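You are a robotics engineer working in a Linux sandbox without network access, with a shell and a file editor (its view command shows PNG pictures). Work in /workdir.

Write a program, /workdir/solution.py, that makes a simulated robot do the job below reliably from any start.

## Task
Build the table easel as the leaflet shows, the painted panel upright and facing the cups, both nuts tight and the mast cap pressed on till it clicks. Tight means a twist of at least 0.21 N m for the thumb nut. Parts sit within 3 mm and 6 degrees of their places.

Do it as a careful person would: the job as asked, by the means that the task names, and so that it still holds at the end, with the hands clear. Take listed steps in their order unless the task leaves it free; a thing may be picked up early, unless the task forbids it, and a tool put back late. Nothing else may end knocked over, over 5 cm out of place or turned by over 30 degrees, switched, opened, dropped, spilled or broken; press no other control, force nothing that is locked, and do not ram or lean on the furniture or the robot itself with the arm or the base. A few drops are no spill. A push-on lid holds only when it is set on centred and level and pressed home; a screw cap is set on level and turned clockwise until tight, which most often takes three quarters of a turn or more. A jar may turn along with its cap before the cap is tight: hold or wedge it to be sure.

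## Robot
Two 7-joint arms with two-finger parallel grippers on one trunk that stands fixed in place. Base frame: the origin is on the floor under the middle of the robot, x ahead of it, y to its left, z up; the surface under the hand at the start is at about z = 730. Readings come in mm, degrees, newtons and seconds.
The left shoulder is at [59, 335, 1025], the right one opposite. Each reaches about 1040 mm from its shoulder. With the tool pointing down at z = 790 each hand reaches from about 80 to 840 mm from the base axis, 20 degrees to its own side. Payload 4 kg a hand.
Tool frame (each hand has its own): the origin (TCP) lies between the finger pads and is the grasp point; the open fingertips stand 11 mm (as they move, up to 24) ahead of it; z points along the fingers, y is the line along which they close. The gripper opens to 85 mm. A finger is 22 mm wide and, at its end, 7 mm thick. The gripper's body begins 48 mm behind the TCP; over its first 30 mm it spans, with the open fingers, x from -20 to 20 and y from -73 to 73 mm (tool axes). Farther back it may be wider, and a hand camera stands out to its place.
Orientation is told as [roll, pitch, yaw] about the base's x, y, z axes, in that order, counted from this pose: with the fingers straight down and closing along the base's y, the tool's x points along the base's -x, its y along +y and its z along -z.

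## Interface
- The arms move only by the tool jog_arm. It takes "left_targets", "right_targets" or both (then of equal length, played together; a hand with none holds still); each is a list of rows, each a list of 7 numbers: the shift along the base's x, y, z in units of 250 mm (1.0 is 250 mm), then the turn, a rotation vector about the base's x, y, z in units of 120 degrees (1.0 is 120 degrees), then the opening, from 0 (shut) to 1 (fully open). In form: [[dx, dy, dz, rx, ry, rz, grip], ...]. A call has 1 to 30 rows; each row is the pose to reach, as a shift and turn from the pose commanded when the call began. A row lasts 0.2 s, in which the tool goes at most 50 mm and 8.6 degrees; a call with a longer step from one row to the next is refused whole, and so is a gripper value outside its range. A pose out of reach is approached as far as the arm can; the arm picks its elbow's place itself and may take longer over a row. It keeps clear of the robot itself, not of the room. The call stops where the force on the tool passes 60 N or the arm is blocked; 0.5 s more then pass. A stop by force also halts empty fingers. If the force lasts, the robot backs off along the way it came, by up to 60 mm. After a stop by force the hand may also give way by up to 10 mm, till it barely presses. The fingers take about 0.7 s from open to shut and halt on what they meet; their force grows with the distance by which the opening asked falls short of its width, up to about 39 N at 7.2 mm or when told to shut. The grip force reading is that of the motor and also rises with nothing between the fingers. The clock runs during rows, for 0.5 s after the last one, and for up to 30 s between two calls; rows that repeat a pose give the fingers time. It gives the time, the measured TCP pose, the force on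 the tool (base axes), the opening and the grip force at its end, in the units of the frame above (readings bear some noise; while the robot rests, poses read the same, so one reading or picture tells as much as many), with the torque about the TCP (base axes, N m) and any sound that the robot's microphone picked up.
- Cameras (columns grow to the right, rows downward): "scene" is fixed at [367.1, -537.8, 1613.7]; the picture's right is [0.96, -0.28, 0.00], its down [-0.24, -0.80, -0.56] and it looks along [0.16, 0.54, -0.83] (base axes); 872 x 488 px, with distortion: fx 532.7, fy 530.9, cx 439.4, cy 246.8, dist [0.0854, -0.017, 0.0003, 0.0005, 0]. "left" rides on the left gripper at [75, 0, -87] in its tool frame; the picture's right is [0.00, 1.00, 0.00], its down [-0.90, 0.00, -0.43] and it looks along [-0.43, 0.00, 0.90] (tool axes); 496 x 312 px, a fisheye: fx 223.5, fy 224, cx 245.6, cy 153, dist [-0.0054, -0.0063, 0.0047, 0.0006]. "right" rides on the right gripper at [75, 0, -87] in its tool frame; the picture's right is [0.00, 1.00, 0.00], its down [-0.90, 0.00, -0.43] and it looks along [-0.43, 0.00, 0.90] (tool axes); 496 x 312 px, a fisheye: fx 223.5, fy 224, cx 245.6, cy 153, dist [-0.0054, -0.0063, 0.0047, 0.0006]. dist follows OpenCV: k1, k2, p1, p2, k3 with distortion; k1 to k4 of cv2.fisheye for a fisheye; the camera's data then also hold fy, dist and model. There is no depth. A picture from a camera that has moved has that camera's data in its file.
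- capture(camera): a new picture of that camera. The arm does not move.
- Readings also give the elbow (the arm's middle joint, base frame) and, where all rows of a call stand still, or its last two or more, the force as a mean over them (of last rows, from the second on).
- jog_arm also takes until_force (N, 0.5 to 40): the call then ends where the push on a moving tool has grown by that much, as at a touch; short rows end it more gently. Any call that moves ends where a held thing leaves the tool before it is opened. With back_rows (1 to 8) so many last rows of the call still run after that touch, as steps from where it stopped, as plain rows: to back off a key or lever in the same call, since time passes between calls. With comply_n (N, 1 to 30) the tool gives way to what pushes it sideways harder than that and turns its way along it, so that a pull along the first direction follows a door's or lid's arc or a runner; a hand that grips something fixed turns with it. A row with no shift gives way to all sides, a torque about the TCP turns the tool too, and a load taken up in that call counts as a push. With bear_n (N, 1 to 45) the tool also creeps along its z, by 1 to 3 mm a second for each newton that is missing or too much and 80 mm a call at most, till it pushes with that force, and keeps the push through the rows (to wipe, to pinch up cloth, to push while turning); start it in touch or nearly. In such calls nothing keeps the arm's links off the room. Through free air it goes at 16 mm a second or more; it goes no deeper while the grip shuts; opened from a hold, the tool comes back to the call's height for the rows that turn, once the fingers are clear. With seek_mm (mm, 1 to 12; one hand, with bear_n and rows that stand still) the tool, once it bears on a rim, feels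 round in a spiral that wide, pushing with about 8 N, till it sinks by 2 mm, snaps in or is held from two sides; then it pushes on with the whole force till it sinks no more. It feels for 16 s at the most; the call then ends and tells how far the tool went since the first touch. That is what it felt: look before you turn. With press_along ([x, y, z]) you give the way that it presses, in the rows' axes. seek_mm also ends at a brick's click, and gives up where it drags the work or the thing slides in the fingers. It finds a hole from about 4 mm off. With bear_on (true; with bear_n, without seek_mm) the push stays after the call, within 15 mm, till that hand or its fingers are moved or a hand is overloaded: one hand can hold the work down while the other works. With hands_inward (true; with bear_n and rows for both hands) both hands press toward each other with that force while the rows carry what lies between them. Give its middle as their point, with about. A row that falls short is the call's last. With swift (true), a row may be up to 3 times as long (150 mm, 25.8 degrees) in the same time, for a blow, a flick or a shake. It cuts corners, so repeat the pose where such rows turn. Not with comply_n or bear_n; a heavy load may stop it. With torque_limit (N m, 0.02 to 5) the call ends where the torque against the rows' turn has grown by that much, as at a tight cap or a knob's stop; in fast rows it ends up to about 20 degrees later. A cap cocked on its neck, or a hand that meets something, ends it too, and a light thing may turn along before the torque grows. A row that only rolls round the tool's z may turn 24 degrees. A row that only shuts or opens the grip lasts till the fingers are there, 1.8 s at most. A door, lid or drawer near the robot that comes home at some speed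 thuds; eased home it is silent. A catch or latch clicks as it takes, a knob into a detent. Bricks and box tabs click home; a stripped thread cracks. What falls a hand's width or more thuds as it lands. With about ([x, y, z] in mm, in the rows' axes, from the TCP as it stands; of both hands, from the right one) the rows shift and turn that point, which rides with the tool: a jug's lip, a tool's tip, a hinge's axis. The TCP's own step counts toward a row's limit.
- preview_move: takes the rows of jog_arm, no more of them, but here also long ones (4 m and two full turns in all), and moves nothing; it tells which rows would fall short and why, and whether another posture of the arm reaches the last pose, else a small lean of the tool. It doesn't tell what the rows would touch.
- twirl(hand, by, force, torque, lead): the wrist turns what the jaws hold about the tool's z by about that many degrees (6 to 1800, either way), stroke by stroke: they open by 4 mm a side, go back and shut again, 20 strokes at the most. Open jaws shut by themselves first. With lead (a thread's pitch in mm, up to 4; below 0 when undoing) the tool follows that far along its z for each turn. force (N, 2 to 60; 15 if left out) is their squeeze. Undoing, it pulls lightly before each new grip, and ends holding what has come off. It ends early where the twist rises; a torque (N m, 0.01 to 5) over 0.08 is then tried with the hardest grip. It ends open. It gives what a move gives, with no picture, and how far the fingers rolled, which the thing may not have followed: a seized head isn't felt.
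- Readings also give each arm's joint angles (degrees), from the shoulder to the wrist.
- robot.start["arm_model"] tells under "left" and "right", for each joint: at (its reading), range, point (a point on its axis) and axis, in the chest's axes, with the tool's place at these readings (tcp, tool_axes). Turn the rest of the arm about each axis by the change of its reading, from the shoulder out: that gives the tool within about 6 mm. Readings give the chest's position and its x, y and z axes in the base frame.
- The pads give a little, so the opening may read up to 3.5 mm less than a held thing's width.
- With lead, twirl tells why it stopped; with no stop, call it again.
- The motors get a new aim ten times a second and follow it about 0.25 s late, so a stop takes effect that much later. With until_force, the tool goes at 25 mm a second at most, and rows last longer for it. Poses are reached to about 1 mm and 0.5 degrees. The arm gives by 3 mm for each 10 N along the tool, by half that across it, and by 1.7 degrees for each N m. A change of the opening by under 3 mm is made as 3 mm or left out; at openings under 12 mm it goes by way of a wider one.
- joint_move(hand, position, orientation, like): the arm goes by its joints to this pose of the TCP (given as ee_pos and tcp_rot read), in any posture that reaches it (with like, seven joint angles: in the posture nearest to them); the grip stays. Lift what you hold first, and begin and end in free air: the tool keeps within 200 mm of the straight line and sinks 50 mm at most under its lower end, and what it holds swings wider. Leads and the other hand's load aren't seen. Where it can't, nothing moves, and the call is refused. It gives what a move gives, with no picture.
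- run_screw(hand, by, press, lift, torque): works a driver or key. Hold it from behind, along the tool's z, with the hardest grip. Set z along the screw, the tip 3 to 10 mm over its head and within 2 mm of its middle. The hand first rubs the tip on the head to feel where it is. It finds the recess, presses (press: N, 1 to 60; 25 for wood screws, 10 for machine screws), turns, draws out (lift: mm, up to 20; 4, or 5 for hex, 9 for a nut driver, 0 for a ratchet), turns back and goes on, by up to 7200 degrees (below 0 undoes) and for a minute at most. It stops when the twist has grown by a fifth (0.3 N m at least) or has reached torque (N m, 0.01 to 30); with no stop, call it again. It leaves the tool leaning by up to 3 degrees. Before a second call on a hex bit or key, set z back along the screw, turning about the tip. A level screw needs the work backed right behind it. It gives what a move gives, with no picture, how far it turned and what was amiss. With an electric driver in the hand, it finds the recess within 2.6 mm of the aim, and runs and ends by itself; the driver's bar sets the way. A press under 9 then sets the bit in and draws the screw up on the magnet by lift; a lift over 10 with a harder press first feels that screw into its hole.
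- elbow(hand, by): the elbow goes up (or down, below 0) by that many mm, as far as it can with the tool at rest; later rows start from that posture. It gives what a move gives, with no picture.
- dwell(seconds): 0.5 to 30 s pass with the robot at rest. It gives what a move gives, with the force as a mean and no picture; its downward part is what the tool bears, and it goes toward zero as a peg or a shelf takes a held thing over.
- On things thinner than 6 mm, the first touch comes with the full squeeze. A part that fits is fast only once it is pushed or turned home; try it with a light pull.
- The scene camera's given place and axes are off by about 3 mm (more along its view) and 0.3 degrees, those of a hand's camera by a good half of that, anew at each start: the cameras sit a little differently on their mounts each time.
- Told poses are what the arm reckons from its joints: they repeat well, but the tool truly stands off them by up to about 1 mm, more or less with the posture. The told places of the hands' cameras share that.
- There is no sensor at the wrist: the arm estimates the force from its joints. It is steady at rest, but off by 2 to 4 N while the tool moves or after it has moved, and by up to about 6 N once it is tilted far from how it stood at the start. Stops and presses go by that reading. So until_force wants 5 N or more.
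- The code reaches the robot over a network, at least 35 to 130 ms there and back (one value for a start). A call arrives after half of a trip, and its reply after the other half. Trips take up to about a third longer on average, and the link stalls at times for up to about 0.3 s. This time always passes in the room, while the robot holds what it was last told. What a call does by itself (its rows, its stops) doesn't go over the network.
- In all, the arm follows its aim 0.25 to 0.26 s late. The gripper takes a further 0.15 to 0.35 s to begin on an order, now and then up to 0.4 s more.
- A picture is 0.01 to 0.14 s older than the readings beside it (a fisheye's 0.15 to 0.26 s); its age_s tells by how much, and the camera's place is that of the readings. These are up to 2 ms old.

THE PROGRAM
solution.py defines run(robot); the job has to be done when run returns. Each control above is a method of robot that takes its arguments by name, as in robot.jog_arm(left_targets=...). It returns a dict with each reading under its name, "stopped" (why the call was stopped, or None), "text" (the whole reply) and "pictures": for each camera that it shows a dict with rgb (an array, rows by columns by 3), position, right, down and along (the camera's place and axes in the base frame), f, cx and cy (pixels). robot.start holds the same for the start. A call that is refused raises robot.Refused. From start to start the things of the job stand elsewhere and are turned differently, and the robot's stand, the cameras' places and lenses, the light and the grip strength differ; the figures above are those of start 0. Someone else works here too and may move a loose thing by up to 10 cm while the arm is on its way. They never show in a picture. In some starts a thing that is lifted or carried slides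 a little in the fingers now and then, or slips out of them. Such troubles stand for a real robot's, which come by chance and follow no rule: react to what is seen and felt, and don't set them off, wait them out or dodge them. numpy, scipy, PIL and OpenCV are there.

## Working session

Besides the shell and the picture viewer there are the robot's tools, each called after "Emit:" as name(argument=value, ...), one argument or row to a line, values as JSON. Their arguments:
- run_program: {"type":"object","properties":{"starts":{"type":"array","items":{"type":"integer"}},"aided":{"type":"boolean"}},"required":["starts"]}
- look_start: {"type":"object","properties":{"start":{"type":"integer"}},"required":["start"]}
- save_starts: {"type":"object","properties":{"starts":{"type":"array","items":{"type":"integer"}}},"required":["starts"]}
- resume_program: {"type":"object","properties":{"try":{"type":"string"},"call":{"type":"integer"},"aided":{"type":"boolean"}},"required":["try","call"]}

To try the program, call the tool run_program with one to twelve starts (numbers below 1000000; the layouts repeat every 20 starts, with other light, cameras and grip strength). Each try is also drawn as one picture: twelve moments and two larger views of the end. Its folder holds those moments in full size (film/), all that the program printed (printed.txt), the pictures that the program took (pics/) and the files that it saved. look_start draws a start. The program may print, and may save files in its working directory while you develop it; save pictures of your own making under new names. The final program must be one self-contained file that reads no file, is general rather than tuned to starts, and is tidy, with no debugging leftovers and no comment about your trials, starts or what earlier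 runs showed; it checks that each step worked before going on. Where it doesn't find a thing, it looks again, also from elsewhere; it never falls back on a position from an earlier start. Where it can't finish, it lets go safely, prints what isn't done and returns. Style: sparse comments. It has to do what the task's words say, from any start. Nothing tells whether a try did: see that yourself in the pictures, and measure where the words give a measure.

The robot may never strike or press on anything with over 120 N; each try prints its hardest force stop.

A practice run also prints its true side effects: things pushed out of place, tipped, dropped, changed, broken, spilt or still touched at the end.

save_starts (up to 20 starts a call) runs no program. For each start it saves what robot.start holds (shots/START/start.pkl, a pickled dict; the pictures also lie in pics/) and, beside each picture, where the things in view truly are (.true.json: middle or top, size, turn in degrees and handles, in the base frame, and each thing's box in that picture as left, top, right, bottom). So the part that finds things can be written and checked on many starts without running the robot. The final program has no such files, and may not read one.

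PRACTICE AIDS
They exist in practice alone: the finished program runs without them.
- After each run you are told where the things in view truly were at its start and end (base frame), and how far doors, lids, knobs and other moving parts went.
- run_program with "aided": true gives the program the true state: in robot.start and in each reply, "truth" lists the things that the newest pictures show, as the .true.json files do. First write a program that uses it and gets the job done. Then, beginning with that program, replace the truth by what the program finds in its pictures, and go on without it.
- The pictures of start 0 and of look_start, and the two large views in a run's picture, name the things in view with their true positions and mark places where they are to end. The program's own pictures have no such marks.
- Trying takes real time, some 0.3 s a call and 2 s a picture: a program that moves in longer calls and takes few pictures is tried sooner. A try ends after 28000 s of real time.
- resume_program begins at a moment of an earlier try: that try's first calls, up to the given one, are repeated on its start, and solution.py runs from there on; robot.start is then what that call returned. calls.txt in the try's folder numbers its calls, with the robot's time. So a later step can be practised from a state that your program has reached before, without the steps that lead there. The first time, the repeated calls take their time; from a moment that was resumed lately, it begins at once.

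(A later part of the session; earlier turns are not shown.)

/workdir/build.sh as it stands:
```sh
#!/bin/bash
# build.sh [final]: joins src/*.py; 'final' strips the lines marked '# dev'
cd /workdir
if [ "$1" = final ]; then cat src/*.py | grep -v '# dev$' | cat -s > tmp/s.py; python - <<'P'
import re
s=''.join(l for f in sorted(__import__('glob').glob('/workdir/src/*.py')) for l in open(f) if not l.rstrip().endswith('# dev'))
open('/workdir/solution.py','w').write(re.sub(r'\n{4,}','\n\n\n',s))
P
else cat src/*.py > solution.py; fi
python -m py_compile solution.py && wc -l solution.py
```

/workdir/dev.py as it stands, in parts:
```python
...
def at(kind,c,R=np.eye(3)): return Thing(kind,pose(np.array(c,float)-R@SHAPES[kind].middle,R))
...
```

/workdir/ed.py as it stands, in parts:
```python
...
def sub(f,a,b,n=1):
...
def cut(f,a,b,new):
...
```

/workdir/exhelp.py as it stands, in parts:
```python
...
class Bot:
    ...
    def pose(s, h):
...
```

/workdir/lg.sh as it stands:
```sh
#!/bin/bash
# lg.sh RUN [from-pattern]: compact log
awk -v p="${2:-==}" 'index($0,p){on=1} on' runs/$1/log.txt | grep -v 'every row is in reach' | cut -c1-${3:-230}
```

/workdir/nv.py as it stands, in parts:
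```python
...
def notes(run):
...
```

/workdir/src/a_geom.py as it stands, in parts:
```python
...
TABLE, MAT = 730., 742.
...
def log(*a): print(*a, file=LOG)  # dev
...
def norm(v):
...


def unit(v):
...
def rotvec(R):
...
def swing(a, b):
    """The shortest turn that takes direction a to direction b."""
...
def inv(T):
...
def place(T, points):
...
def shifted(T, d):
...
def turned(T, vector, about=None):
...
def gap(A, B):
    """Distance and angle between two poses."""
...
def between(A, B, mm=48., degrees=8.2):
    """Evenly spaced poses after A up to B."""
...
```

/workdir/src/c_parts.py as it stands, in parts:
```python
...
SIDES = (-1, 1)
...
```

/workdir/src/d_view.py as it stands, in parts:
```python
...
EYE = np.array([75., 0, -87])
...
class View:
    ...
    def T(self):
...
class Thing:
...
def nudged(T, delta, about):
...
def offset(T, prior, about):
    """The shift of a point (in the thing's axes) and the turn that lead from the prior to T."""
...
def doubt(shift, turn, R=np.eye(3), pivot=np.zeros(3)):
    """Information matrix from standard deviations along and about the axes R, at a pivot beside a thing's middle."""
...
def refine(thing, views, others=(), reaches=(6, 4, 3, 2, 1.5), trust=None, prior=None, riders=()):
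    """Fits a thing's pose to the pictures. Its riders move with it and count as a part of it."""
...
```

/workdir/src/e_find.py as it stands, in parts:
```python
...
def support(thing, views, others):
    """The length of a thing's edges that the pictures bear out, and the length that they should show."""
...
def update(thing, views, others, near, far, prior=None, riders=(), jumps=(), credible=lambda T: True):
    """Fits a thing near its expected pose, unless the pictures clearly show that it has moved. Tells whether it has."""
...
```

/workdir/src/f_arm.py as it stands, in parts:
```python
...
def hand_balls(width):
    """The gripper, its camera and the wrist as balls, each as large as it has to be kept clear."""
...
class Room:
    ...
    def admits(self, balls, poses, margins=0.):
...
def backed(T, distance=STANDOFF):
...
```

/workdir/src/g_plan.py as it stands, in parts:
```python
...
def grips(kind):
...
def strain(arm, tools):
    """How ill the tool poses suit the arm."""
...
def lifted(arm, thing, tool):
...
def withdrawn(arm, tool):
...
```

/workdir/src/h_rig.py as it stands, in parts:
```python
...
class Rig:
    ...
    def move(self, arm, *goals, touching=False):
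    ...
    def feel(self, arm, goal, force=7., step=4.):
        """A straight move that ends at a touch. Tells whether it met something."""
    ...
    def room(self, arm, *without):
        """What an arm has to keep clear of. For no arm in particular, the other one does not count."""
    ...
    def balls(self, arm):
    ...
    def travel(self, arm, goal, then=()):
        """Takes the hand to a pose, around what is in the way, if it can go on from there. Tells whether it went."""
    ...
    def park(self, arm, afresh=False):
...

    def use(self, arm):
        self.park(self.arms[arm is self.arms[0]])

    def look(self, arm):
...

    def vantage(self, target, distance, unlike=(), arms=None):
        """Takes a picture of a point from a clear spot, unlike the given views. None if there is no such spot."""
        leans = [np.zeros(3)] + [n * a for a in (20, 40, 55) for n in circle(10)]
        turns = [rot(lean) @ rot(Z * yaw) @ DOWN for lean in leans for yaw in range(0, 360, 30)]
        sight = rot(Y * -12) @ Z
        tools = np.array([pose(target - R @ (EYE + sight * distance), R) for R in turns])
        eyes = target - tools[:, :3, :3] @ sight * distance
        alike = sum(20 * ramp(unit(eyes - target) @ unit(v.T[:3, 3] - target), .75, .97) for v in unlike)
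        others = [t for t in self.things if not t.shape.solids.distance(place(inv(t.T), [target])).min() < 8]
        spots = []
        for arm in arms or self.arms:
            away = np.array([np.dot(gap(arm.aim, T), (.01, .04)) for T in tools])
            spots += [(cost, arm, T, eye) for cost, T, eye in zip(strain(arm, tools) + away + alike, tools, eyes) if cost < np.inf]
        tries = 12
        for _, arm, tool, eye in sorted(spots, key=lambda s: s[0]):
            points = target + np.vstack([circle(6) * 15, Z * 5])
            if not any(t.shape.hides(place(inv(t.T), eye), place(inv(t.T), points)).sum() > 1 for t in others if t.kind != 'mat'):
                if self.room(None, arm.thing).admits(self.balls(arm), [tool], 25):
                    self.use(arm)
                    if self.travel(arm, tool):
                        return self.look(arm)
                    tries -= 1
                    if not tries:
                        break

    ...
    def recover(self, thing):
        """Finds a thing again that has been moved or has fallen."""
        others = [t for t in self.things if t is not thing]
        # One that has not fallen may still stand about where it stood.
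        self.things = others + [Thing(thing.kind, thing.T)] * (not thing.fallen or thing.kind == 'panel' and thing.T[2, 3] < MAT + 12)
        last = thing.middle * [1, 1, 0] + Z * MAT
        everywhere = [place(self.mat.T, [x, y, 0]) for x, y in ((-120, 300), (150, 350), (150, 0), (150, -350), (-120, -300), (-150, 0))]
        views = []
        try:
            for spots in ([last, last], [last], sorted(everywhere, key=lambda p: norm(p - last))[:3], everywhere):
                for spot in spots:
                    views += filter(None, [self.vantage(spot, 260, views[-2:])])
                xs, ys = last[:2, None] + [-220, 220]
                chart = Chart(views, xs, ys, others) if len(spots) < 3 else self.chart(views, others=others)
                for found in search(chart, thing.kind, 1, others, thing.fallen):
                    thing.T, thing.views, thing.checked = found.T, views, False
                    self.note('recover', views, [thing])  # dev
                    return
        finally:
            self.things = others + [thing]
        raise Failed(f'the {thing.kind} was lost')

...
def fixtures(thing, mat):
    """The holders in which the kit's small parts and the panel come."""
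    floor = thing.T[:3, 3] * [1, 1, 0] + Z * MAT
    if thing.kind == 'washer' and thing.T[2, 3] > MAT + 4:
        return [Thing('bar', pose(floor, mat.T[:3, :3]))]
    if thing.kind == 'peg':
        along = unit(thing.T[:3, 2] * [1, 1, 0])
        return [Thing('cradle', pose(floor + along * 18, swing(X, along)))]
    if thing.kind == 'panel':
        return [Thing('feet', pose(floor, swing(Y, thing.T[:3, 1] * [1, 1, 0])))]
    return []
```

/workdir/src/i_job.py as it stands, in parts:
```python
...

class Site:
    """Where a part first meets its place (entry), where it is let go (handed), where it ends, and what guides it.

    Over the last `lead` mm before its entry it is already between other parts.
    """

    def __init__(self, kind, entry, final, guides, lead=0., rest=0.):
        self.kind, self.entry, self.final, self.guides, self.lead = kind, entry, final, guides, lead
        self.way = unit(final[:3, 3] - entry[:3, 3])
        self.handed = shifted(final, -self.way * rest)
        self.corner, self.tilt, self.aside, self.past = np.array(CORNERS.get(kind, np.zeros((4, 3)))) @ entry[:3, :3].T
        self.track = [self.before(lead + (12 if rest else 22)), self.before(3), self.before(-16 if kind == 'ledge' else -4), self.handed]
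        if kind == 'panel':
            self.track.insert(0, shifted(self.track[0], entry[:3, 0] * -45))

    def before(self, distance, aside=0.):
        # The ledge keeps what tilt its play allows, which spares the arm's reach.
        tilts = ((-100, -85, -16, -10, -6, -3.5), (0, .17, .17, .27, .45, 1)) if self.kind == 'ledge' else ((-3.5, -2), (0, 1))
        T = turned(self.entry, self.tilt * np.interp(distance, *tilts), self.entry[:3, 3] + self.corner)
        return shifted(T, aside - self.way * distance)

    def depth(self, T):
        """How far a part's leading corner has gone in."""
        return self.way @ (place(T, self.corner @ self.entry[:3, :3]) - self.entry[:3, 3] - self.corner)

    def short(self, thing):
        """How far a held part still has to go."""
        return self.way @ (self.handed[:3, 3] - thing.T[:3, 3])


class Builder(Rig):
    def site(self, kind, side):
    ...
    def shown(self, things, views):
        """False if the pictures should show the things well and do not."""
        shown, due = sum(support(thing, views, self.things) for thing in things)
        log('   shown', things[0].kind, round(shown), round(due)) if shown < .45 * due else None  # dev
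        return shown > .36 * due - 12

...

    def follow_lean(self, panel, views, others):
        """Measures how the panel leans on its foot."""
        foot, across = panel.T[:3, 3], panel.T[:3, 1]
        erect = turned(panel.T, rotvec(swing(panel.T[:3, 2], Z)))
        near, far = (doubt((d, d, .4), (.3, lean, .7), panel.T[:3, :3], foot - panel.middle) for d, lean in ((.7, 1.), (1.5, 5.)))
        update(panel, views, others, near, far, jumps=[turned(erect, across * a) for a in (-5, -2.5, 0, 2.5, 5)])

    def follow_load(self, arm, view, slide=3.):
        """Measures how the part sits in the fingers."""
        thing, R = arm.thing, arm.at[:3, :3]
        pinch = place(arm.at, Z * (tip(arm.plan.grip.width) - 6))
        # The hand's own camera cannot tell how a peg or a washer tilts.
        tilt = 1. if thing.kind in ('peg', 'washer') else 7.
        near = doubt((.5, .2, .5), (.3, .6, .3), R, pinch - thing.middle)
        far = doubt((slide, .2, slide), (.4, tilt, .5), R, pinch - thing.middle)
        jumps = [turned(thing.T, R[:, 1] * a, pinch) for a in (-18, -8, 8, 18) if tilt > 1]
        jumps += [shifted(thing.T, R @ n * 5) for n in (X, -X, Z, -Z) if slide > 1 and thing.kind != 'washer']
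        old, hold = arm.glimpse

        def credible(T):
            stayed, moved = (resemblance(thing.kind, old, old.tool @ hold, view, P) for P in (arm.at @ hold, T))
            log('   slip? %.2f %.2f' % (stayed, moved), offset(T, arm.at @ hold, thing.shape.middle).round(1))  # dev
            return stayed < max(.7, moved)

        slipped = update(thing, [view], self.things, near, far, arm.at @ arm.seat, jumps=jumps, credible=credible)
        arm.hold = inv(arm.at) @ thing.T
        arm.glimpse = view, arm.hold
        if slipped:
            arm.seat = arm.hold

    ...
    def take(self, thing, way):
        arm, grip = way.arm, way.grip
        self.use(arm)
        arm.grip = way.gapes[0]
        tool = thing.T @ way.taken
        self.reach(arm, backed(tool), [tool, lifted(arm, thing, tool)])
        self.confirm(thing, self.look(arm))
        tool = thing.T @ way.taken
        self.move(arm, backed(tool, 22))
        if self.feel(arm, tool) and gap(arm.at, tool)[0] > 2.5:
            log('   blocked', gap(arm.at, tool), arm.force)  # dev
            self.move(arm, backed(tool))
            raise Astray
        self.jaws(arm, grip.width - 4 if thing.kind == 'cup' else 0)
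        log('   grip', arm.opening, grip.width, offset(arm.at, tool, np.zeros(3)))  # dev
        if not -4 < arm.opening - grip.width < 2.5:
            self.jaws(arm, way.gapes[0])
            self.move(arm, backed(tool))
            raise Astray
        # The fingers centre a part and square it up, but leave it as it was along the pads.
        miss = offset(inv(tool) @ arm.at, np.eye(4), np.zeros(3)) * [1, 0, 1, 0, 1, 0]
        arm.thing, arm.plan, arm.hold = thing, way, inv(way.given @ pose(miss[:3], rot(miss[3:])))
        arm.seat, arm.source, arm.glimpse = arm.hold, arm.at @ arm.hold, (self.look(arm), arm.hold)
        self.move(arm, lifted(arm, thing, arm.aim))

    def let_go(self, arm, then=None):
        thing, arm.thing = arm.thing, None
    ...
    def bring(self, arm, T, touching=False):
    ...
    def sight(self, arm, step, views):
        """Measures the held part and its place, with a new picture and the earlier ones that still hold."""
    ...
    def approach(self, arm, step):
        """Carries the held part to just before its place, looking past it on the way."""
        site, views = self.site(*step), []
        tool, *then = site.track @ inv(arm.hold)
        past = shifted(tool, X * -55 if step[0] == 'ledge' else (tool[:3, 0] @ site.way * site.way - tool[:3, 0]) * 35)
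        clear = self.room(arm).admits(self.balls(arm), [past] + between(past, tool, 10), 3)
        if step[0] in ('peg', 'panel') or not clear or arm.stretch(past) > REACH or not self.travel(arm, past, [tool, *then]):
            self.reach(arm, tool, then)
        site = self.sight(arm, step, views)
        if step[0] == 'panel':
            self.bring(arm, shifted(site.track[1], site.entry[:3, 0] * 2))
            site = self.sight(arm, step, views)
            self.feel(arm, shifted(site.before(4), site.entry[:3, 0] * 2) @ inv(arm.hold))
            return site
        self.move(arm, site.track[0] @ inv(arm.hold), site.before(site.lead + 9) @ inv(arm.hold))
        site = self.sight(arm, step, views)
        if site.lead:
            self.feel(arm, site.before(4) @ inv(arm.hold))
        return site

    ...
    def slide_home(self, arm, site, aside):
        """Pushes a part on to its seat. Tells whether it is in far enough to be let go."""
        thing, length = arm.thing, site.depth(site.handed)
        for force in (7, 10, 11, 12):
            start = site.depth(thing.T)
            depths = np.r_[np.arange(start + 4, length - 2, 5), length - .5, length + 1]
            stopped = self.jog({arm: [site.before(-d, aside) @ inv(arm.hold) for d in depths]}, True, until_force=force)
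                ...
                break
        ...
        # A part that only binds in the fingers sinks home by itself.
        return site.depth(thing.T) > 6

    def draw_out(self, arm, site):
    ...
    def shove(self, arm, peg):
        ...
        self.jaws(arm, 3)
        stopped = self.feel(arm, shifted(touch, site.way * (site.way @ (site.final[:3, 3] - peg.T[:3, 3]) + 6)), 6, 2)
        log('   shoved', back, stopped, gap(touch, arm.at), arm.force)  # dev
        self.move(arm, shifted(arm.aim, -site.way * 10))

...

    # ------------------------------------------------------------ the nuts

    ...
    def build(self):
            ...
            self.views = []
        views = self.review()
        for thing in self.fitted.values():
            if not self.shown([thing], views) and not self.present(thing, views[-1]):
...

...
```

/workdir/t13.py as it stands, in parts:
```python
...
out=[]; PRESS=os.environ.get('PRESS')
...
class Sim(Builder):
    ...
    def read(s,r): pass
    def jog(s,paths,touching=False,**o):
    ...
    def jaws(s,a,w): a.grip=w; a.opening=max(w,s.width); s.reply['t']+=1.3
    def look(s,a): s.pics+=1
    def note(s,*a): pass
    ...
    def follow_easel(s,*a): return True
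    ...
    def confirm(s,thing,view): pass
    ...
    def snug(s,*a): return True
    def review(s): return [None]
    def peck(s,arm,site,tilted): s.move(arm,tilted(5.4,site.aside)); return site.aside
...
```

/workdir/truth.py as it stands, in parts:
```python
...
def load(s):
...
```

```bash
cd /workdir && sed -n 204,300p src/e_find.py; grep -n "^def \|^class \|    def " src/a_geom.py src/b_shape.py src/f_arm.py src/d_view.py | cut -d: -f3- | tr -s ' ' | tr '\n' ';' | cut -c1-3500
```

```text
def variants(thing, fallen):
    """Poses that a first fit may have been taken for."""
    x, y, z = thing.T[:3, :3].T
    turns = {'ledge': [y * 15, y * -15, Z * 180], 'rail': [y * a for a in (20, -20, 90, -90, 180) if fallen or (rot(y * a) @ z)[2] > -.4],
             'clamp': [x * 20, x * -20, y * 15, y * -15, Z * 180]}.get(thing.kind, [])
    if thing.kind in ('upright', 'mast', 'peg'):
        turns = [Z * 180] + [z * 90] * fallen
    if thing.kind in ('nut', 'cap', 'cup'):
        axes = [Z, -Z, -z] + [n * np.sin(a) + Z * np.cos(a) for a, k in ((.5, 6), (1, 9), (1.57, 12), (2.2, 6)) for n in circle(k)]
        turns = [rotvec(swing(z, axis)) for axis in axes if fallen or axis[2] > -.3]
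    return [Thing(thing.kind, turned(thing.T, turn, thing.middle)) for turn in turns]


def trust_in(thing):
    if thing.kind == 'washer':
        return doubt(5., 2.)
    return FLAT if thing.kind in LANDMARKS else doubt(5., 15.)


def levelled(thing, things, fallen=False):
    """The thing lying flat on the ground, if it all but does."""
    R, hull = thing.T[:3, :3], place(thing.T, thing.shape.hull)
    floor = ground(hull, [t for t in things if t is not thing], .1)
    k = np.abs(R[2]).argmax()
    up = R[:, k] * np.sign(R[2, k])
    if thing.kind in ROUND and k != 2:
        # Without its cradle a peg rests on its tip.
        up = unit(unit(Z - R[:, 2] * R[2, 2]) - R[:, 2] * .14 * (thing.kind == 'peg' and (fallen or thing.fallen)))
    if angle(up, Z) > 18 or thing.kind == 'panel' or np.ptp(floor) > 1 and thing.kind != 'ledge':
        return None
    flat = Thing(thing.kind, turned(thing.T, rotvec(swing(up, Z)), thing.middle))
    sunk = floor.max() - place(flat.T, thing.shape.hull)[:, 2].min()
    flat.T = shifted(flat.T, Z * (sunk + 8 * (thing.kind == 'washer' and sunk < -4)))
    return flat if -3 < flat.middle[2] - thing.middle[2] < (3 if thing.kind == 'washer' else 6) else None


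def polish(thing, views, things, fallen=False):
    """Tries other ways in which a thing may lie, and keeps the one that explains the most."""
    others = [t for t in things if t is not thing]
    views = best_views(thing, views, others, 5)

    def worth(fit):
        shown, due = support(fit, views, others)
        return (shown - .4 * due) * (1 - 3 * overlap(fit, others))

    fits = variants(thing, fallen)
    for fit in fits:
        refine(fit, views, others, (4, 3, 2), doubt(3., 12.))
    fits = [Thing(thing.kind, thing.T)] + sorted(fits, key=worth)[-4:]
    for fit in fits:
        refine(fit, views, others, (3, 2.5, 2, 1.5, 1.5), trust_in(fit))
    best = max(fits, key=worth)
    flat = levelled(best, others, fallen)
    if flat:
        refine(flat, views, others, (3, 2, 1.5), FLAT)
    thing.T = flat.T if flat and (worth(flat) > .8 * worth(best) or gap(flat.T, best.T)[1] < 3) else best.T


def landmark(chart, kind, things, headings=None):
    """The mat, the easel's base or the leaflet, or None."""
    free = chart.points[..., 2] < TABLE + 6 if kind == 'leaflet' else chart.points[..., 2] > 0
    for likely, thing in chart.guesses(kind, RESTS[kind][0][0], free, 1, headings):
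        log(kind, round(likely, 2), thing.middle)  # dev
        if likely > (.45 if kind == 'leaflet' else .58):
            refine(thing, best_views(thing, chart.views, things, 6), things, (7, 6, 5, 4, 3, 2, 1.5), FLAT)
            return thing


def search(chart, kind, count, things, fallen=False):
    """Up to `count` more things of a kind that the chart's pictures show."""
    free = np.ones(chart.points.shape[:2], bool)
    standing = Solids.join(t.shape.solids.moved(t.T) for t in things if t.kind not in ('mat', 'base'))
    for i in range(len(standing)):
        free &= standing[i:i + 1].distance(chart.points.reshape(-1, 3) + Z * 7).reshape(free.shape) > 2
    usual, odd, _ = RESTS[kind]
    guesses = [g for rest in usual + odd * fallen for g in chart.guesses(kind, rest, free, count + 3)]
    guesses = sorted(guesses, key=lambda g: -g[0])[:count * len(usual + odd * fallen) + 3]
    fits = []
    for likely, thing in guesses:
        views = best_views(thing, chart.views, things, 5)
        refine(thing, views, things, (6, 5, 4, 3, 2, 1.5), trust_in(thing))
        fits.append((likely + merit(thing, views, things) - overlap(thing, things), likely, thing))
    tried = []
    for rank, likely, thing in sorted(fits, key=lambda f: -f[0]):
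        if rank < .65 or len(tried) > count + 1 or sum(worth > .65 for worth, _, _ in tried) >= count:
            break
        if all(norm(thing.middle - t.middle) > 6 or worth < .5 for worth, _, t in tried):
            polish(thing, chart.views, things, fallen)
            tried.append((merit(thing, best_views(thing, chart.views, things, 5), things) - overlap(thing, things), likely, thing))
    found = []
    for worth, likely, thing in sorted(tried, key=lambda f: -f[0] - .5 * f[1]):
        if worth > .4 and worth + likely > 1 and len(found) < count and overlap(thing, found) < .05:
            found.append(thing)
    log(kind, *[(round(w, 2), round(k, 2), *t.middle.astype(int).tolist(), int(angle(t.T[:3, 2], Z)), t in found) for w, k, t in tried])  # dev
    return found
def log(*a): print(*a, file=LOG) # dev;class Failed(Exception):;def norm(v):;def unit(v):;def cross(a, b):;def rot(vector):;def rotvec(R):;def angle(a, b):;def swing(a, b):;def pose(p=(0, 0, 0), R=np.eye(3)):;def squared(T):;def inv(T):;def place(T, points):;def shifted(T, d):;def turned(T, vector, about=None):;def gap(A, B):;def grid(xs, ys, step, z):;def between(A, B, mm=48., degrees=8.2):;def chain(poses, *limits):;def box(x, y, z, T=np.eye(4)):;def rod(radius, start, end, at=(0, 0, 0), axis=Z):;class Solids:; def __init__(self, T, half, is_round):; def of(items):; def join(groups):; def __len__(self):; def __getitem__(self, chosen):; def moved(self, T):; def local(self, points):; def distance(self, points):; def spans(self, eye, points):;def ticks(half, step):;def circle(n):;def edges_of(item, step):;def faces_of(item, step):;class Shape:; def __init__(self, colour, solids, cuts=(), dome=None, prints=(), step=3., rough=.15):; def holds(self, points):; def hides(self, eye, points):; def outline(self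, eye):;def beads(start, end, radius):;def packed(x, y, z):;def hand_balls(width):;def load_balls(thing, hold):;class Room:; def __init__(self, things, extra=()):; def touches(self, points, radii):; def admits(self, balls, poses, margins=0.):;def backed(T, distance=STANDOFF):;def glide(A, B, spin=0):;class Arm:; def __init__(self, start, name):; def read(self, reply):; def value(key):; def forward(self, q):; def follow(self, q, poses):; def slack(self, q):; def at_ease(self, q):; def stretch(self, T):; def within_reach(self, T, far=REACH - 15, near=280.):; def bulk(self):; def takes(self, q, poses, room):; def route(self, q, A, B, balls, room, then=()):;def tip(width):;def fingers(width):;def finger_marks(width):;def ramp(value, low, high):;def camera_pose(picture):;class View:; def __init__(self, picture, tool, width, mount):; def T(self):; def project(self, points):; def shows(self, uv, margin=4):; def sample(self, image, uv):; def mat_colour(self):; def likeness(self, colours, uv):; def clear(self, points, others):; def edges(self, points, across, reach):;class Mount:; def __init__(self):;class Thing:; def __init__(self, kind, T):; def middle(self):; def outline(self, view, others=()):;def nudged(T, delta, about):;def offset(T, prior, about):;def leverage(arm):;def doubt(shift, turn, R=np.eye(3), pivot=np.zeros(3)):;def weighted(view, points, across, numbers, about, reach, step, rough):;def measure(thing, view, outline, reach, about):;def refine(thing, views, others=(), reaches=(6, 4, 3, 2, 1.5), trust=None, prior=None, riders=()):;def calibrate(things, views, trusts, reaches=(4, 3, 2, 1.5)):;
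```

```bash
cd /workdir && cat > t34.py <<'P'
# follow_easel: support ratio with the easel in place / displaced
from nv import *
rng=np.random.default_rng(1); rows=[]
for r in sys.argv[1:]:
    for v in notes(r):
        if v.tag not in('sight','no easel') or not v.before: continue
        b=Builder.__new__(Builder); res=[]
        for d in (0,15,40):
            b.things=[Thing(k,T) for k,T in v.before['things']]; b.fitted={k:b.things[i] for k,i in v.before['fitted'].items()}; b.mat,b.base=b.things[:2]
            parts=[b.base,*b.fitted.values()]
            a=rng.uniform(0,6.3); ch=pose(np.r_[np.cos(a),np.sin(a),0]*d)
            for p in parts: p.T=ch@p.T
            level=shifted(b.base.T, Z * (MAT + 26 - b.base.T[2, 3])); T0=inv(ch)@b.base.T
            update(b.base,[v],b.things, doubt((.7, .7, .3), (.01, .01, .2)), doubt((4., 4., .3), (.01, .01, 2.)), level, parts[1:])
            s,du=sum(support(t,[v],b.things) for t in parts)
            for p in parts[1:]: refine(p,[v],b.things,(3,2,1.5),doubt(.7,.5))
            s2,du2=sum(support(t,[v],b.things) for t in parts)
            res+=[s/max(du,1),s2/max(du2,1),du,gap(T0,b.base.T)[0]]
        rows.append([int(r.split('start')[1]),v.number]+res)
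pickle.dump(rows,open('tmp/t34_%s.pkl'%sys.argv[1],'wb'))
P
sed -i 's/^LOG = .*/LOG = open("log.txt", "w", buffering=1)  # dev/' /dev/null; (python t34.py 020_start{0,1,2,3} & python t34.py 020_start{8,9,14,16}; wait); python - <<'P'
import pickle,numpy as np
np.set_printoptions(precision=2,suppress=True,linewidth=190)
R=np.array(sum([pickle.load(open('/workdir/tmp/t34_020_start%d.pkl'%n,'rb')) for n in (0,8)],[]))
print(len(R)); print(R[np.argsort(R[:,2])[:8],:6])
for k in (6,10):
    bad=R[R[:,k+3]>5]; print(len(bad),np.percentile(bad[:,k],[10,50,75,90,100]),np.percentile(bad[:,k+1],[10,50,75,90,100]))
print(np.percentile(R[:,2],[0,2,10,50]),np.percentile(R[:,3],[0,2,10,50]))
P
```

```text
282
[[   8.     27.      0.      0.      0.      0.  ]
 [   8.     26.      0.      0.      0.      0.16]
 [  14.    109.      0.32    0.6  1677.15    1.2 ]
 [   9.     93.      0.46    0.74 1662.94    0.48]
 [  14.    135.      0.46    0.78 1687.6     1.58]
 [   3.    128.      0.47    0.62 1167.36    0.9 ]
 [  14.    116.      0.49    0.73 1667.65    0.27]
 [  16.     79.      0.5     0.57 1503.42    0.7 ]]
276 [0.12 0.2  0.24 0.31 0.73] [0.14 0.23 0.28 0.37 0.73]
282 [0.08 0.16 0.19 0.25 0.76] [0.09 0.19 0.22 0.29 0.76]
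[0.   0.48 0.58 0.7 ] [0.   0.61 0.69 0.77]sed: couldn't edit /dev/null: not a regular file
```

```bash
cd /workdir && cat ed.py; grep -h "shoved" runs/020_start*/log.txt runs/019_start*/log.txt | cut -c1-110; grep -h "pushed\|pressed" runs/020_start*/log.txt; ./lg.sh 020_start0 "('cap'" 200 | awk '/cup/{exit} 1'; sed -n '/def route/,/^def /p' src/f_arm.py | head -60; sed -n '/^def hand_balls/,/^def backed/p' src/f_arm.py
```

```text
def P(f): return '/workdir/src/'+[n for n in __import__('os').listdir('/workdir/src') if n.startswith(f)][0]
def sub(f,a,b,n=1):
    f=P(f); s=open(f).read(); assert s.count(a)>=1,(f,a); open(f,'w').write(s.replace(a,b) if n==0 else s.replace(a,b,n))
def cut(f,a,b,new):
    f=P(f); s=open(f).read(); i=s.index(a); j=s.index(b,i+1); open(f,'w').write(s[:i]+new+s[j:])
   shoved 14.5 True (16.73267782954844, 0.15922196691839174) [ 2.4  0.8 -1.4]
   shoved 16.0 False (18.206658331204007, 0.3536929875195047) [ 2.6  1.4 -0.4]
   shoved 14.0 False (18.393965535746833, 0.28850215043739724) [ 4.4 -1.2 -1. ]
   shoved 14.5 False (17.767375743268843, 0.3620699860781331) [ 3.1 -0.9 -0.8]
   shoved 15.5 False (18.111217261290975, 0.32450381924201216) [2.1 1.  0.4]
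   shoved 15.0 True (15.439976781319384, 0.22378751336936373) [0.5 1.8 0.6]
   shoved 15.0 False (17.910250816723405, 0.25210301630686793) [ 1.7 -1.9  0.6]
   shoved 12.5 False (17.947424513801355, 0.20843672329811) [ 4.9  1.3 -0.6]
   shoved 14.5 False (17.98544787808711, 0.2835115099832297) [ 1.6  0.1 -1.4]
   shoved 15.5 False (18.460963193808375, 0.30296579363090215) [ 4.1 -0.9 -0.3]
   shoved 16.5 True (17.265013174471527, 0.1240294240657487) [0.8 2.3 1.1]
   shoved 16.5 False (17.908418231204983, 0.2855595711609931) [1.6 2.1 2. ]
   shoved 16.5 False (18.926552520420604, 0.3707969092939042) [ 1.8 -0.2 -0.7]
   shoved 13.0 False (18.2209552509993, 0.36744916730846044) [3.6 0.  1.5]
   pushed 0.6262176226883602 [-1.2  1.8 10.8]
   pushed 1.0210267531368222 [-2.  -0.7 10.9]
   pushed 0.21690315157947007 [1.6 0.4 9. ]
   pushed -0.07773326946502 [1.3 1.5 0.3]
   pushed -0.6821869473468573 [-1.4  1.2 11.1]
   pushed 0.7368342699569045 [ 2.1  0.1 10. ]
== ('cap', 0) t=799.6 cpu=55 mem=176
804 inspect #[97] cap m0.61
plan ('cap', 0) left w21 [0. 0. 7.] c18.3 (z[ 0.1 -0.  -1. ] x[-1.   0.  -0.1] s628) (z[ 0.1 -0.1 -1. ] x[-0.9  0.5 -0.1] s690) (35, 35)
   travel left 44 11.9s [   9.   60.   47.   65.  -46.   65. -143.] [   8.   59.   44.   64.  -44.   65. -144.] left hand would fall short: row 30 (row 30: joint 4 at its end (1 is at the shoulder); s
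816 take #[98] cap m0.55 [ 1.1 -0.4  0.1  0.   0.  -0. ]
   grip 21.6 21 [-0.09 -0.19 -0.09  0.07 -0.3  -0.07]
   miss [ 0.71  0.11  1.01  0.07 -0.3  -0.07]
825 sight #[100] cap m0.49 mast m0.57 e[-0.2 -0.8 -0.4] t0/1 hold [-0.3 -0.2 -0.3 -0.   0.1  0. ] site [-0.2 -1.5  0.  -0.   0.   0.1]
827 sight #[101] cap m0.48 mast m0.52 e[-0.2 -0.3 -0.4] t0/1 hold [-0. -0. -0.  0. -0.  0.] site [ 0.   0.5 -0.   0.   0.  -0.1]
   home False left 1.9 off [ 0.7  0.6 -0. ] [-1.   1.9  3.5] [-0.28  0.21  0.05]
   heard snap
   pushed 0.6262176226883602 [-1.2  1.8 10.8]
836 done #[102] cap m0.46 [ 0.3 -0.   0.1  0.   0.  -0.1]
    def route(self, q, A, B, balls, room, then=()):
        """A clear way from A to B over whatever stands between, and the last posture once it has gone on through `then`."""
        onward = chain([B, *then])
        ends = self.stretch(A), self.stretch(B)
        for out, spin in itertools.product((0, 70), (0, min(SIDES, key=lambda s: len(glide(A, B, s))))):
            blind, (C, D) = 0, (backed(T, out) for T in (A, B))
            for rise in (0, 40, 90, 150, 220, 290):
                c, d = (shifted(T, Z * max(0, min(C[2, 3], D[2, 3]) + rise - T[2, 3])) for T in (C, D))
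                up, down = ([T for P, Q in zip(leg, leg[1:]) if gap(P, Q)[0] for T in between(P, Q, 45)] for leg in ((A, C, c), (d, D, B)))
                path = up + up[-1:] + glide(c, d, spin) + [d] * bool(down) + down
                path = [self.within_reach(T, max(REACH - 15, *ends), min(300, *ends)) for T in path]
                path = chain([A, *path], 49.5, 8.5)
                fine = np.array(chain([A, *path], 16, 4.2))
                away = np.min([norm(fine[:, :3, 3] - T[:3, 3]) + 80 * norm(norm(fine[:, :3, :3] - T[:3, :3])) for T in (A, B)], 0)
                if room.admits(balls, fine, np.minimum(away / 4, 11)):
                    end = self.takes(q, path, room)
                    if end is not None and onward:
                        end = self.takes(end, onward, room)
                    if end is not None:
                        return path, end
                    blind += 1
                    if blind > 1:
                        break
        return None, None
def hand_balls(width):
    """The gripper, its camera and the wrist as balls, each as large as it has to be kept clear."""
    w, t = width / 2, tip(width)
    pad = packed(10.5, (w, w + 7), (t - 37.5, t - .7))
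    links = np.vstack([packed(7, (w + 6, w + 13), (t - 45, t - 7)), packed(14, (w + 5, w + 30), (t - 57, t - 42)),
                       *[beads((x, w + 26, t - 48), (x, 62, -78), 8) for x in (-5, 5)],
                       *[beads((x, w + 7, t - 47), (x, 13, -80), 6) for x in (-13.5, 13.5)]]) + [0, 0, 0, .7]
    finger = np.vstack([pad, links])
    body = np.vstack([packed(20, 42, (-100, -50)), packed((-56, -28), 20, (-122, -84)), packed((66, 100), 16, (-118, -84)),
                      packed((38, 78), 48, (-176, -136)), beads((0, 0, -125), (0, 0, -290), 47), [(0, 0, -WRIST, 62)]])
    return np.vstack([finger, finger * [1, -1, 1, 1], body + [0, 0, 0, 3]])


def load_balls(thing, hold):
    points = np.vstack([spread(thing.shape.hull, 120), spread(thing.shape.faces[:, 0], 120)])
    return np.c_[place(hold, points), np.zeros(len(points))]


class Room:
    """What must not be touched."""

    def __init__(self, things, extra=()):
        self.groups = [t.shape.bulk.moved(t.T) for t in things] + list(extra)
        self.bounds = []
        for g in self.groups:
            size = np.einsum('mij,mj->mi', np.abs(g.T[:, :3, :3]), g.half)
            self.bounds.append([(g.T[:, :3, 3] - size).min(0), (g.T[:, :3, 3] + size).max(0)])
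        self.bounds = np.reshape(self.bounds, (-1, 2, 3))

    def touches(self, points, radii):
        low, high = points - radii[:, None], points + radii[:, None]
        if low[:, 2].min() < TABLE:
            return True
        for i in np.flatnonzero((self.bounds[:, 0] < high.max(0)).all(1) & (self.bounds[:, 1] > low.min(0)).all(1)):
            near = ((high > self.bounds[i, 0]) & (low < self.bounds[i, 1])).all(1)
            if near.any() and (self.groups[i].distance(points[near]) < radii[near, None]).any():
                return True
        return False

    def admits(self, balls, poses, margins=0.):
        poses, margins = np.array(poses), np.broadcast_to(margins, len(poses))
        for k in range(0, len(poses), 6):
            T = poses[k:k + 6]
            points = balls[:, :3] @ T[:, :3, :3].transpose(0, 2, 1) + T[:, None, :3, 3]
            if self.touches(points.reshape(-1, 3), (balls[:, 3] + margins[k:k + 6, None]).ravel()):
                return False
        return True


def backed(T, distance=STANDOFF):
```

```bash
cd /workdir && python - <<'P'
from ed import *
sub('i',"return stayed < max(.7, moved)","return stayed < max(.3, moved)")
sub('h',"[Thing(thing.kind, thing.T)] * (not thing.fallen or thing.kind == 'panel' and thing.T[2, 3] < MAT + 12)",
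        "[Thing(thing.kind, thing.T)] * bool(not thing.fallen or thing.kind == 'panel' and thing.T[2, 3] < MAT + 50)")
cut('i',"        shown, due = sum(support(thing, views, self.things) for thing in things)\n","    def review",
'''        shown = due = 0
        for thing in things:
            fit, others = Thing(thing.kind, thing.T), [t for t in self.things if t is not thing]
            refine(fit, views, others, (3, 2, 1.5), doubt(.7, .5))
            shown, due = support(fit, views, others) + (shown, due)
        log('   shown', things[0].kind, round(shown), round(due)) if shown < .5 * due else None  # dev
        return shown > .44 * due - 15

''')
sub('i',"""        self.move(arm, lifted(arm, thing, arm.aim))

    def let_go""","""        if thing.kind == 'panel':
            # A leaning panel would jam in its feet.
            self.bring(arm, turned(thing.T, rotvec(swing(thing.T[:3, 2], Z)), place(thing.T, Z * 12)))
        self.jog({arm: between(arm.aim, lifted(arm, thing, arm.aim), 6 if thing.kind == 'panel' else 16)})

    def let_go""")
sub('i',"+ 6)), 6, 2)\n        log('   shoved'","+ 9)), 8, 2)\n        log('   shoved'")
sub('i',"        return site.depth(thing.T) > 6\n","        return site.depth(thing.T) > min(6, .4 * length)\n")
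# a second hand's look
sub('h',"""    def use(self, arm):
        self.park(self.arms[arm is self.arms[0]])
""","""    def other(self, arm):
        return self.arms[arm is self.arms[0]]

    def use(self, arm):
        if not self.other(arm).thing:
            self.park(self.other(arm))
""")
sub('h',"def vantage(self, target, distance, unlike=(), arms=None):","def vantage(self, target, distance, unlike=(), side=np.zeros(3)):")
sub('h','"""Takes a picture of a point from a clear spot, unlike the given views. None if there is no such spot."""',
        '"""Takes a picture of a point from a clear spot toward a side, unlike the given views. None if there is no such spot."""')
sub('h',"        others = [t for t in self.things if not t.shape.solids","        alike -= 60 * unit(eyes - target) @ side\n        others = [t for t in self.things if not t.shape.solids")
sub('h',"        for arm in arms or self.arms:\n            away","        for arm in (a for a in self.arms if not a.thing):\n            away")
sub('h',"if self.room(None, arm.thing).admits(self.balls(arm), [tool], 25):","if self.room(None).admits(self.balls(arm), [tool], 25):")
P
grep -n "vantage(" src/*.py | cut -c1-170; sed -n '/^class Arm/,/def route/p' src/f_arm.py; cat t13.py
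```

```text
src/h_rig.py:171:    def vantage(self, target, distance, unlike=(), side=np.zeros(3)):
src/h_rig.py:245:                        self.vantage(place(self.mat.T, [x, y, 0]), 250, self.views[-6:] if fallen else ())
src/h_rig.py:263:            views += filter(None, [self.vantage(thing.middle, 130 + thing.shape.radius, views)])
src/h_rig.py:281:                    views += filter(None, [self.vantage(spot, 260, views[-2:])])
src/i_job.py:130:            views += filter(None, [self.vantage(place(self.base.T, [-30, 0, 60]), 300, views)])
src/i_job.py:545:            view = len(views) < 3 and self.vantage(thing.middle, 120 + thing.shape.radius, views)
class Arm:
    def __init__(self, start, name):
        self.name, self.side = name, 1 if name == 'left' else -1
        model, chest = start['arm_model'][name], pose(start['chest position'], np.transpose(start['chest axes']))
        self.zero, (self.low, self.high) = np.radians(model['at']), np.radians(np.transpose(model['range']))
        self.points, self.axes = place(chest, model['point']), unit(np.array(model['axis']) @ chest[:3, :3].T)
        self.tool = squared(chest @ pose(model['tcp'], np.transpose(model['tool_axes'])))
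        self.shoulder = place(chest, [59, 335 * self.side, 0])
        self.mount = Mount()
        self.thing = self.plan = self.hold = self.seat = self.source = self.glimpse = None
        self.read(start)
        self.lenses = [inv(self.at) @ camera_pose(start['pictures'][name])]
        self.aim, self.grip = self.at, 85.
        self.rest = pose([460, 510 * self.side, 1100], rot(Z * 60 * self.side) @ DOWN)
        self.home = self.follow(np.radians([-35, 20, -30, 95, 10, 70, 120]), [self.rest] * 4)[-1]

    def read(self, reply):
        def value(key):
            return np.array(reply[f'{self.name}_{key}'], float)
        self.at = pose(value('ee_pos'), Rotation.from_euler('xyz', value('tcp_rot'), degrees=True).as_matrix() @ DOWN)
        self.q, self.opening = np.radians(value('joint angles')), float(value('opening'))
        self.force, self.moment = value('ft_force'), value('moment')

    def forward(self, q):
        R, t, points, axes = np.eye(3), np.zeros(3), np.zeros((7, 3)), np.zeros((7, 3))
        for i, turn in enumerate(self.axes * (q - self.zero)[:, None]):
            points[i], axes[i] = R @ self.points[i] + t, R @ self.axes[i]
            R = R @ cv2.Rodrigues(turn)[0]
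            t = points[i] - R @ self.points[i]
        return pose(t, R) @ self.tool, points, axes

    def follow(self, q, poses):
        """The postures in which the arm takes the poses, as far as it can."""
        postures = []
        T, points, axes = self.forward(q)
        for goal in poses:
            for _ in range(12):
                miss = np.r_[(goal[:3, 3] - T[:3, 3]) / 1000, cv2.Rodrigues(goal[:3, :3] @ T[:3, :3].T)[0].ravel()]
                if norm(miss[:3]) < .002 and norm(miss[3:]) < .006:
                    break
                J = np.hstack([cross(axes, T[:3, 3] - points) / 1000, axes]).T
                step = J.T @ np.linalg.solve(J @ J.T + 1e-4 * np.eye(6), miss)
                q = q + step * min(1, .4 / np.abs(step).max())
                T, points, axes = self.forward(q)
            else:
                break
            if self.slack(q) < 1 or points[3, 1] * self.side < 0 or points[3, 0] < 0:
                break
            postures.append(q)
        return postures

    def slack(self, q):
        return np.degrees(np.minimum(q - self.low, self.high - q).min())

    def at_ease(self, q):
        """Whether a posture at the resting pose is near the usual one."""
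        return q is not None and np.abs(q - self.home)[3:6].max() < .45 and abs(q[2] - self.home[2]) < .9

    def stretch(self, T):
        return norm(T[..., :3, 3] - WRIST * T[..., :3, 2] - self.shoulder)

    def within_reach(self, T, far=REACH - 15, near=280.):
        """The pose, shifted on the level till the wrist is neither too far from the shoulder nor too near."""
        out = T[:3, 3] - WRIST * T[:3, 2] - self.shoulder
        level = np.clip(norm(out[:2]), *np.sqrt(np.maximum(np.square([near, far]) - out[2] ** 2, 0)))
        return shifted(T, unit(out * [1, 1, 0]) * (level - norm(out[:2])))

    def bulk(self):
        points = self.forward(self.q)[1]
        wrist = place(self.at, -Z * WRIST)
        links = [(self.shoulder, points[3], 80), (points[3], wrist, 80), (wrist, place(self.at, Z * 40), 125)]
        return Solids.of([rod(r, 0, norm(b - a), a, unit(b - a)) for a, b, r in links])

    def takes(self, q, poses, room):
        """The last posture, if the arm can follow the poses with its forearm clear."""
        postures = self.follow(q, poses)
        if len(postures) == len(poses) and self.slack(postures[-1]) > 4:
            balls = np.vstack([beads(self.forward(p)[1][3], place(T, -Z * WRIST), 60) for p, T in zip(postures[::-2], poses[::-2])])
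            if not room.touches(balls[:, :3], balls[:, 3]):
                return postures[-1]

    def route(self, q, A, B, balls, room, then=()):
# offline test of the whole motion logic with perfect knowledge: t13.py layouts (one = verbose)
import dev
from dev import *
VERB=len(sys.argv)<3
out=[]; PRESS=os.environ.get('PRESS')
def say(*a):
    s=' '.join(map(str,a))
    if VERB:
        if not s.startswith(('   try','   grip','   turn','   landed','   home','   drawn','   back','   p')): print(s)
    elif s.startswith('restage'): out.append('R:'+s.split()[1])
    elif s.startswith('   wrench') and ' 0 300' not in s: out.append('w%s/%s'%tuple(s.split()[2:4]))
dev.log=say
class Robot:
    class Refused(Exception): pass
    def preview_move(s,**k): return {'text':''}
    def joint_move(s,hand,position,orientation,like):
        a=[a for a in s.b.arms if a.name==hand][0]; s.b.reply['t']+=np.degrees(np.abs(a.q-a.home).max())/20+1; a.q=a.home; a.at=a.rest; s.b.resets+=1
class Sim(Builder):
    resets=0; spun=0
    def read(s,r): pass
    def jog(s,paths,touching=False,**o):
        for a,p in paths.items():
            Q=a.follow(a.q,p); s.reply['t']+=.2*len(p)+.8
            if 'torque_limit' in o:
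                s.spun+=len(p)*gap(a.aim,p[0])[1]
            if len(Q)<len(p): say('SHORT',len(Q),len(p),np.degrees(a.q).round(),p[-1][:3,3],a.stretch(p[-1])); out.append('SHORT'); return 'out of reach'
            if o.get("until_force")==5: pass
            elif a.thing or not touching:
                room=Room([t for t in s.things if t is not a.thing and t is not s.target])
                if not room.admits(hand_balls(round(a.opening if a.thing else a.grip)),p,-1): say('HIT',p[-1][:3,3]); out.append('HIT:%s'%s.target.kind)
            a.q,a.aim,a.at=Q[-1],p[-1],p[-1]
            if a.thing: a.thing.T=a.at@a.hold
            if 'torque_limit' in o and s.spun>2100: return 'torque'
        return ''
    def jaws(s,a,w): a.grip=w; a.opening=max(w,s.width); s.reply['t']+=1.3
    def look(s,a): s.pics+=1
    def note(s,*a): pass
    def follow_load(s,*a): pass
    def follow_easel(s,*a): return True
    def inspect(s,t,n):
        for _ in range(n): s.vantage(t.middle,130+t.shape.radius)
    def confirm(s,thing,view): pass
    def take(s,thing,way): s.width=way.grip.width; s.target=thing; s.spun=0; Builder.take(s,thing,way)
    def yielded(s,*a): return 0.
    def recover(s,t): raise Failed('astray')
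    def shown(s,*a): return True
    def present(s,*a): return True
    def snug(s,*a): return True
    def review(s): return [None]
    def peck(s,arm,site,tilted): s.move(arm,tilted(5.4,site.aside)); return site.aside
    def finish(s,arm,step):
        s.heard='' if PRESS else 'snap'; Builder.finish(s,arm,step)
for n in map(int,sys.argv[1:]):
    V,T,O=world(n); r=Robot(); r.start=pickle.load(open('shots/%d/start.pkl'%n,'rb')); b=r.b=Sim(r); b.things=T; b.mat=T[0]; b.base=T[1]; b.pics=0; b.target=T[0]; out.clear(); t0=time.time()
    for t in truths(V,'cup'):
        if sum(q.kind=='cup' for q in T)<2 and all(norm(q.middle-t['centre'])>15 for q in T): T.append(at('cup',t['centre']))
    for t in list(T): T+=fixtures(t,b.mat)
    if hasattr(b,'prepare'): b.prepare(); b.width=0; b.target=b.base; b.draw_near(); out.append('x%.0f'%b.base.T[0,3])
    for step in STEPS:
        try: b.fit(step)
        except Failed as e:
            say('FAIL',step,e); out.append('FAIL:%s%d(%s)'%(*step,str(e)[:24]))
            th=next((a.thing for a in b.arms if a.thing),None) or b.fitted.get(step) or b.loose(step[0])[0]; th.T=b.site(*step).final; b.fitted[step]=th
            for a in b.arms: a.thing=None; a.q,a.aim,a.at=a.home,a.rest,a.rest
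    print(n,O[:2],'t%d p%d u%d cpu%d'%(b.reply['t'],b.pics,b.resets,time.time()-t0),*out,flush=True)
```

```bash
cd /workdir && python - <<'P'
from ed import *
cut('i',"    def follow_lean(","    def follow_load",
'''    def follow_lean(self, panel, views, others):
        """Measures how the panel leans on its foot, and where it stands if the pictures show its face."""
        foot, (normal, across, _) = panel.T[:3, 3], panel.T[:3, :3].T
        facing = abs(unit(views[-1].T[:3, 3] - panel.middle) @ normal) > .45
        near, far = (doubt((d, d * (1 + 2 * facing), .4), (.3, lean, .7), panel.T[:3, :3], foot - panel.middle)
                     for d, lean in ((.7, 1.), (1.5, 5.)))
        jumps = [turned(righted(panel.T), across * a) for a in (-5, -2.5, 0, 2.5, 5)]
        update(panel, views, others, near, far, jumps=jumps + [shifted(panel.T, across * 4 * s) for s in SIDES if facing])

    def face(self, panel):
        """Measures the easel with a picture of the panel's painted side, and gives that picture."""
        view = self.vantage(panel.middle - Z * 15, 250, side=-panel.T[:3, 0])
        return view if view and self.follow_easel([view], [self.fitted['ledge', 0]]) else None

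    def watch(self, arm):
        """The hand that holds the panel sees only its edge, so the other one looks how it hangs."""
        panel, R = arm.thing, arm.at[:3, :3]
        view = self.face(panel)
        if view:
            pinch = place(arm.at, Z * 15)
            near, far = (doubt((d, 1., d), (.3, turn, .3), R, pinch - panel.middle) for d, turn in ((1.5, 1.), (4., 7.)))
            was = panel.T  # dev
            update(panel, [view], self.things, near, far, jumps=[turned(panel.T, R[:, 1] * a, pinch) for a in (-16, -8, -4, 4, 8, 16)])
            self.note('watch', [view], [panel, self.fitted['ledge', 0]], offset(panel.T, was, panel.shape.middle).round(1))  # dev
            slide = offset(inv(arm.at) @ panel.T, arm.hold, place(inv(panel.T), pinch)) * [1, 0, 1, 0, 1, 0]
            arm.hold = arm.seat = nudged(arm.hold, slide, Z * 15)
        self.park(self.other(arm))

''')
sub('i',"""        self.confirm(thing, self.look(arm))
        tool = thing.T @ way.taken
""","""        self.confirm(thing, self.look(arm))
        if thing.kind == 'panel':
            thing.T = righted(thing.T, .2)
        tool = thing.T @ way.taken
""")
sub('i',"self.bring(arm, turned(thing.T, rotvec(swing(thing.T[:3, 2], Z)), place(thing.T, Z * 12)))","self.bring(arm, righted(thing.T))")
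sub('i',"""        site = self.sight(arm, step, views)
        if step[0] == 'panel':
""","""        if step[0] == 'panel':
            self.watch(arm)
        site = self.sight(arm, step, views)
        if step[0] == 'panel':
""")
sub('i',"class Site:",'''def righted(T, share=1.):
    """A leaning panel's pose, turned toward the upright in its slot."""
    return turned(T, rotvec(swing(T[:3, 2], Z)) * share, place(T, Z * 10))


class Site:''')
sub('i',"    # ------------------------------------------------------------ the nuts",'''    def true_up(self, panel):
        """Sets the panel plumb and into the middle of its groove, where the clamp's weight then keeps it."""
        for tries_left in (2, 1, 0):
            view = self.face(panel)
            if view:
                self.follow_lean(panel, [view], self.things)
            final = self.site('panel', 0).final
            miss = panel.middle - place(final, panel.shape.middle)
            self.note('faced', [view] * bool(view), [panel, self.fitted['ledge', 0]], miss)  # dev
            if norm(miss) < 1.4 or not tries_left or not self.nudge(panel, final[:3, 1] @ miss):
                break
        if norm(miss) > 3:
            self.faults.append('the panel stands askew')

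    def nudge(self, panel, aside):
        """Pinches the clamped panel, which stands so far aside, and leads it to its place. Tells whether it could."""
        final, room = self.site('panel', 0).final, self.room(None, panel)
        options = [(strain(arm, final @ grip.T) + grip.cost, arm, grip) for arm in self.arms for grip in grips('panel')]
        for cost, arm, grip in sorted(options, key=lambda option: option[0]):
            tool = final @ grip.T
            if cost < np.inf and room.admits(hand_balls(22), [backed(tool, d) for d in range(0, 60, 10)], 4):
                self.use(arm)
                arm.grip = 22
                if self.travel(arm, backed(tool), [tool]):
                    break
        else:
            return False
        self.follow_easel([self.look(arm)])
        final = self.site('panel', 0).final
        tool = shifted(final, final[:3, 1] * aside) @ grip.T
        self.move(arm, backed(tool, 22))
        if not self.feel(arm, tool) or gap(arm.at, tool)[0] < 2.5:
            self.jaws(arm, 0)
            self.move(arm, final @ grip.T, touching=True)
            log('   nudged', arm.name, arm.opening, arm.force, arm.moment)  # dev
            self.jaws(arm, 22)
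            panel.T = final
        self.jog({arm: between(arm.aim, withdrawn(arm, arm.aim))})
        return True

    # ------------------------------------------------------------ the nuts''')
sub('i',"        views = self.review()\n        for thing in self.fitted","        self.true_up(self.fitted['panel', 0])\n        views = self.review()\n        for thing in self.fitted")
P
python - <<'P'
s=open('/workdir/t13.py').read()
s=s.replace("    def review(s): return [None]","    def review(s): return [None]\n    def watch(s,arm):\n        s.seen=None; s.face(arm.thing); s.park(s.other(arm))\n    def look(s,a): s.pics+=1; s.eye=place(a.at,EYE); return None\n    def face(s,p):\n        n=s.pics; Builder.face(s,p); out.append('F%.2f'%(unit(s.eye-p.middle)@-p.T[:3,0]) if s.pics>n else 'NOFACE')")
s=s.replace("    print(n,O[:2]","    p=b.fitted['panel',0]; b.target=p; b.width=4; b.face(p); out.append('N%d'%b.nudge(p,2.))\n    print(n,O[:2]")
open('/workdir/t13.py','w').write(s)
P
./build.sh && cat all13.sh && time ./all13.sh
```

```text
2430 solution.py
#!/bin/bash
python t13.py 0 2 4 6 8 10 12 14 16 18 > tmp/p0.txt 2>&1 &
python t13.py 1 3 5 7 9 11 13 15 17 19 > tmp/p1.txt 2>&1; wait; sort -n tmp/p0.txt tmp/p1.txt
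0 [50.  0.] t782 p105 u3 cpu28 x661 F0.79 HIT:clamp F0.94 N1
1 [0. 0.] t724 p106 u2 cpu37 x611 NOFACE F0.94 N1
2 [  0. 100.] t791 p119 u4 cpu30 R:cup x612 R:upright R:rail F0.79 HIT:clamp F0.94 N1
3 [-50. 100.] t772 p111 u2 cpu33 x561 R:upright F0.79 HIT:clamp F0.94 N1
4 [-100. -100.] t765 p108 u3 cpu34 x511 R:peg NOFACE F0.94 N1
5 [-50.   0.] t765 p110 u3 cpu37 x560 R:upright NOFACE F0.94 N1
6 [-50.   0.] t747 p109 u3 cpu31 x561 R:upright NOFACE HIT:clamp F0.94 N1
7 [50. 50.] t791 p108 u2 cpu27 x661 w0/200 F0.82 HIT:clamp F0.94 N1
8 [-50. -50.] t771 p110 u6 cpu30 R:cup x561 NOFACE F0.94 N1
9 [ 50. 100.] t797 p112 u4 cpu23 R:cup x661 SHORT F0.82 HIT:clamp F0.94 N1
10 [-100.  100.] t817 p113 u3 cpu34 x511 R:upright F0.79 F0.93 N1
11 [-50. -50.] t749 p109 u6 cpu26 R:cup x561 NOFACE HIT:clamp F0.94 N1
12 [-50.   0.] t745 p108 u3 cpu38 x561 R:upright NOFACE HIT:clamp F0.94 N1
13 [50. 50.] t780 p107 u1 cpu27 x661 w0/200 F0.82 F0.94 N1
14 [100. -50.] t808 p114 u4 cpu27 x671 R:upright F0.79 HIT:clamp F0.94 N1
15 [0. 0.] t752 p106 u5 cpu27 x611 NOFACE F0.94 N1
16 [100.  50.] t962 p109 u2 cpu24 R:cup x686 w14/120 F0.82 F0.94 N1
17 [50. 50.] t789 p105 u2 cpu23 x661 w0/200 F0.82 HIT:clamp F0.94 N1
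18 [ 0. 50.] t800 p113 u1 cpu36 x611 R:upright R:upright SHORT NOFACE F0.94 N1
19 [-50. 100.] t838 p118 u3 cpu29 R:cup x561 R:upright R:upright SHORT F0.79 HIT:clamp F0.94 N1
real	5m18.223s
user	8m40.729s
sys	0m0.637s
```

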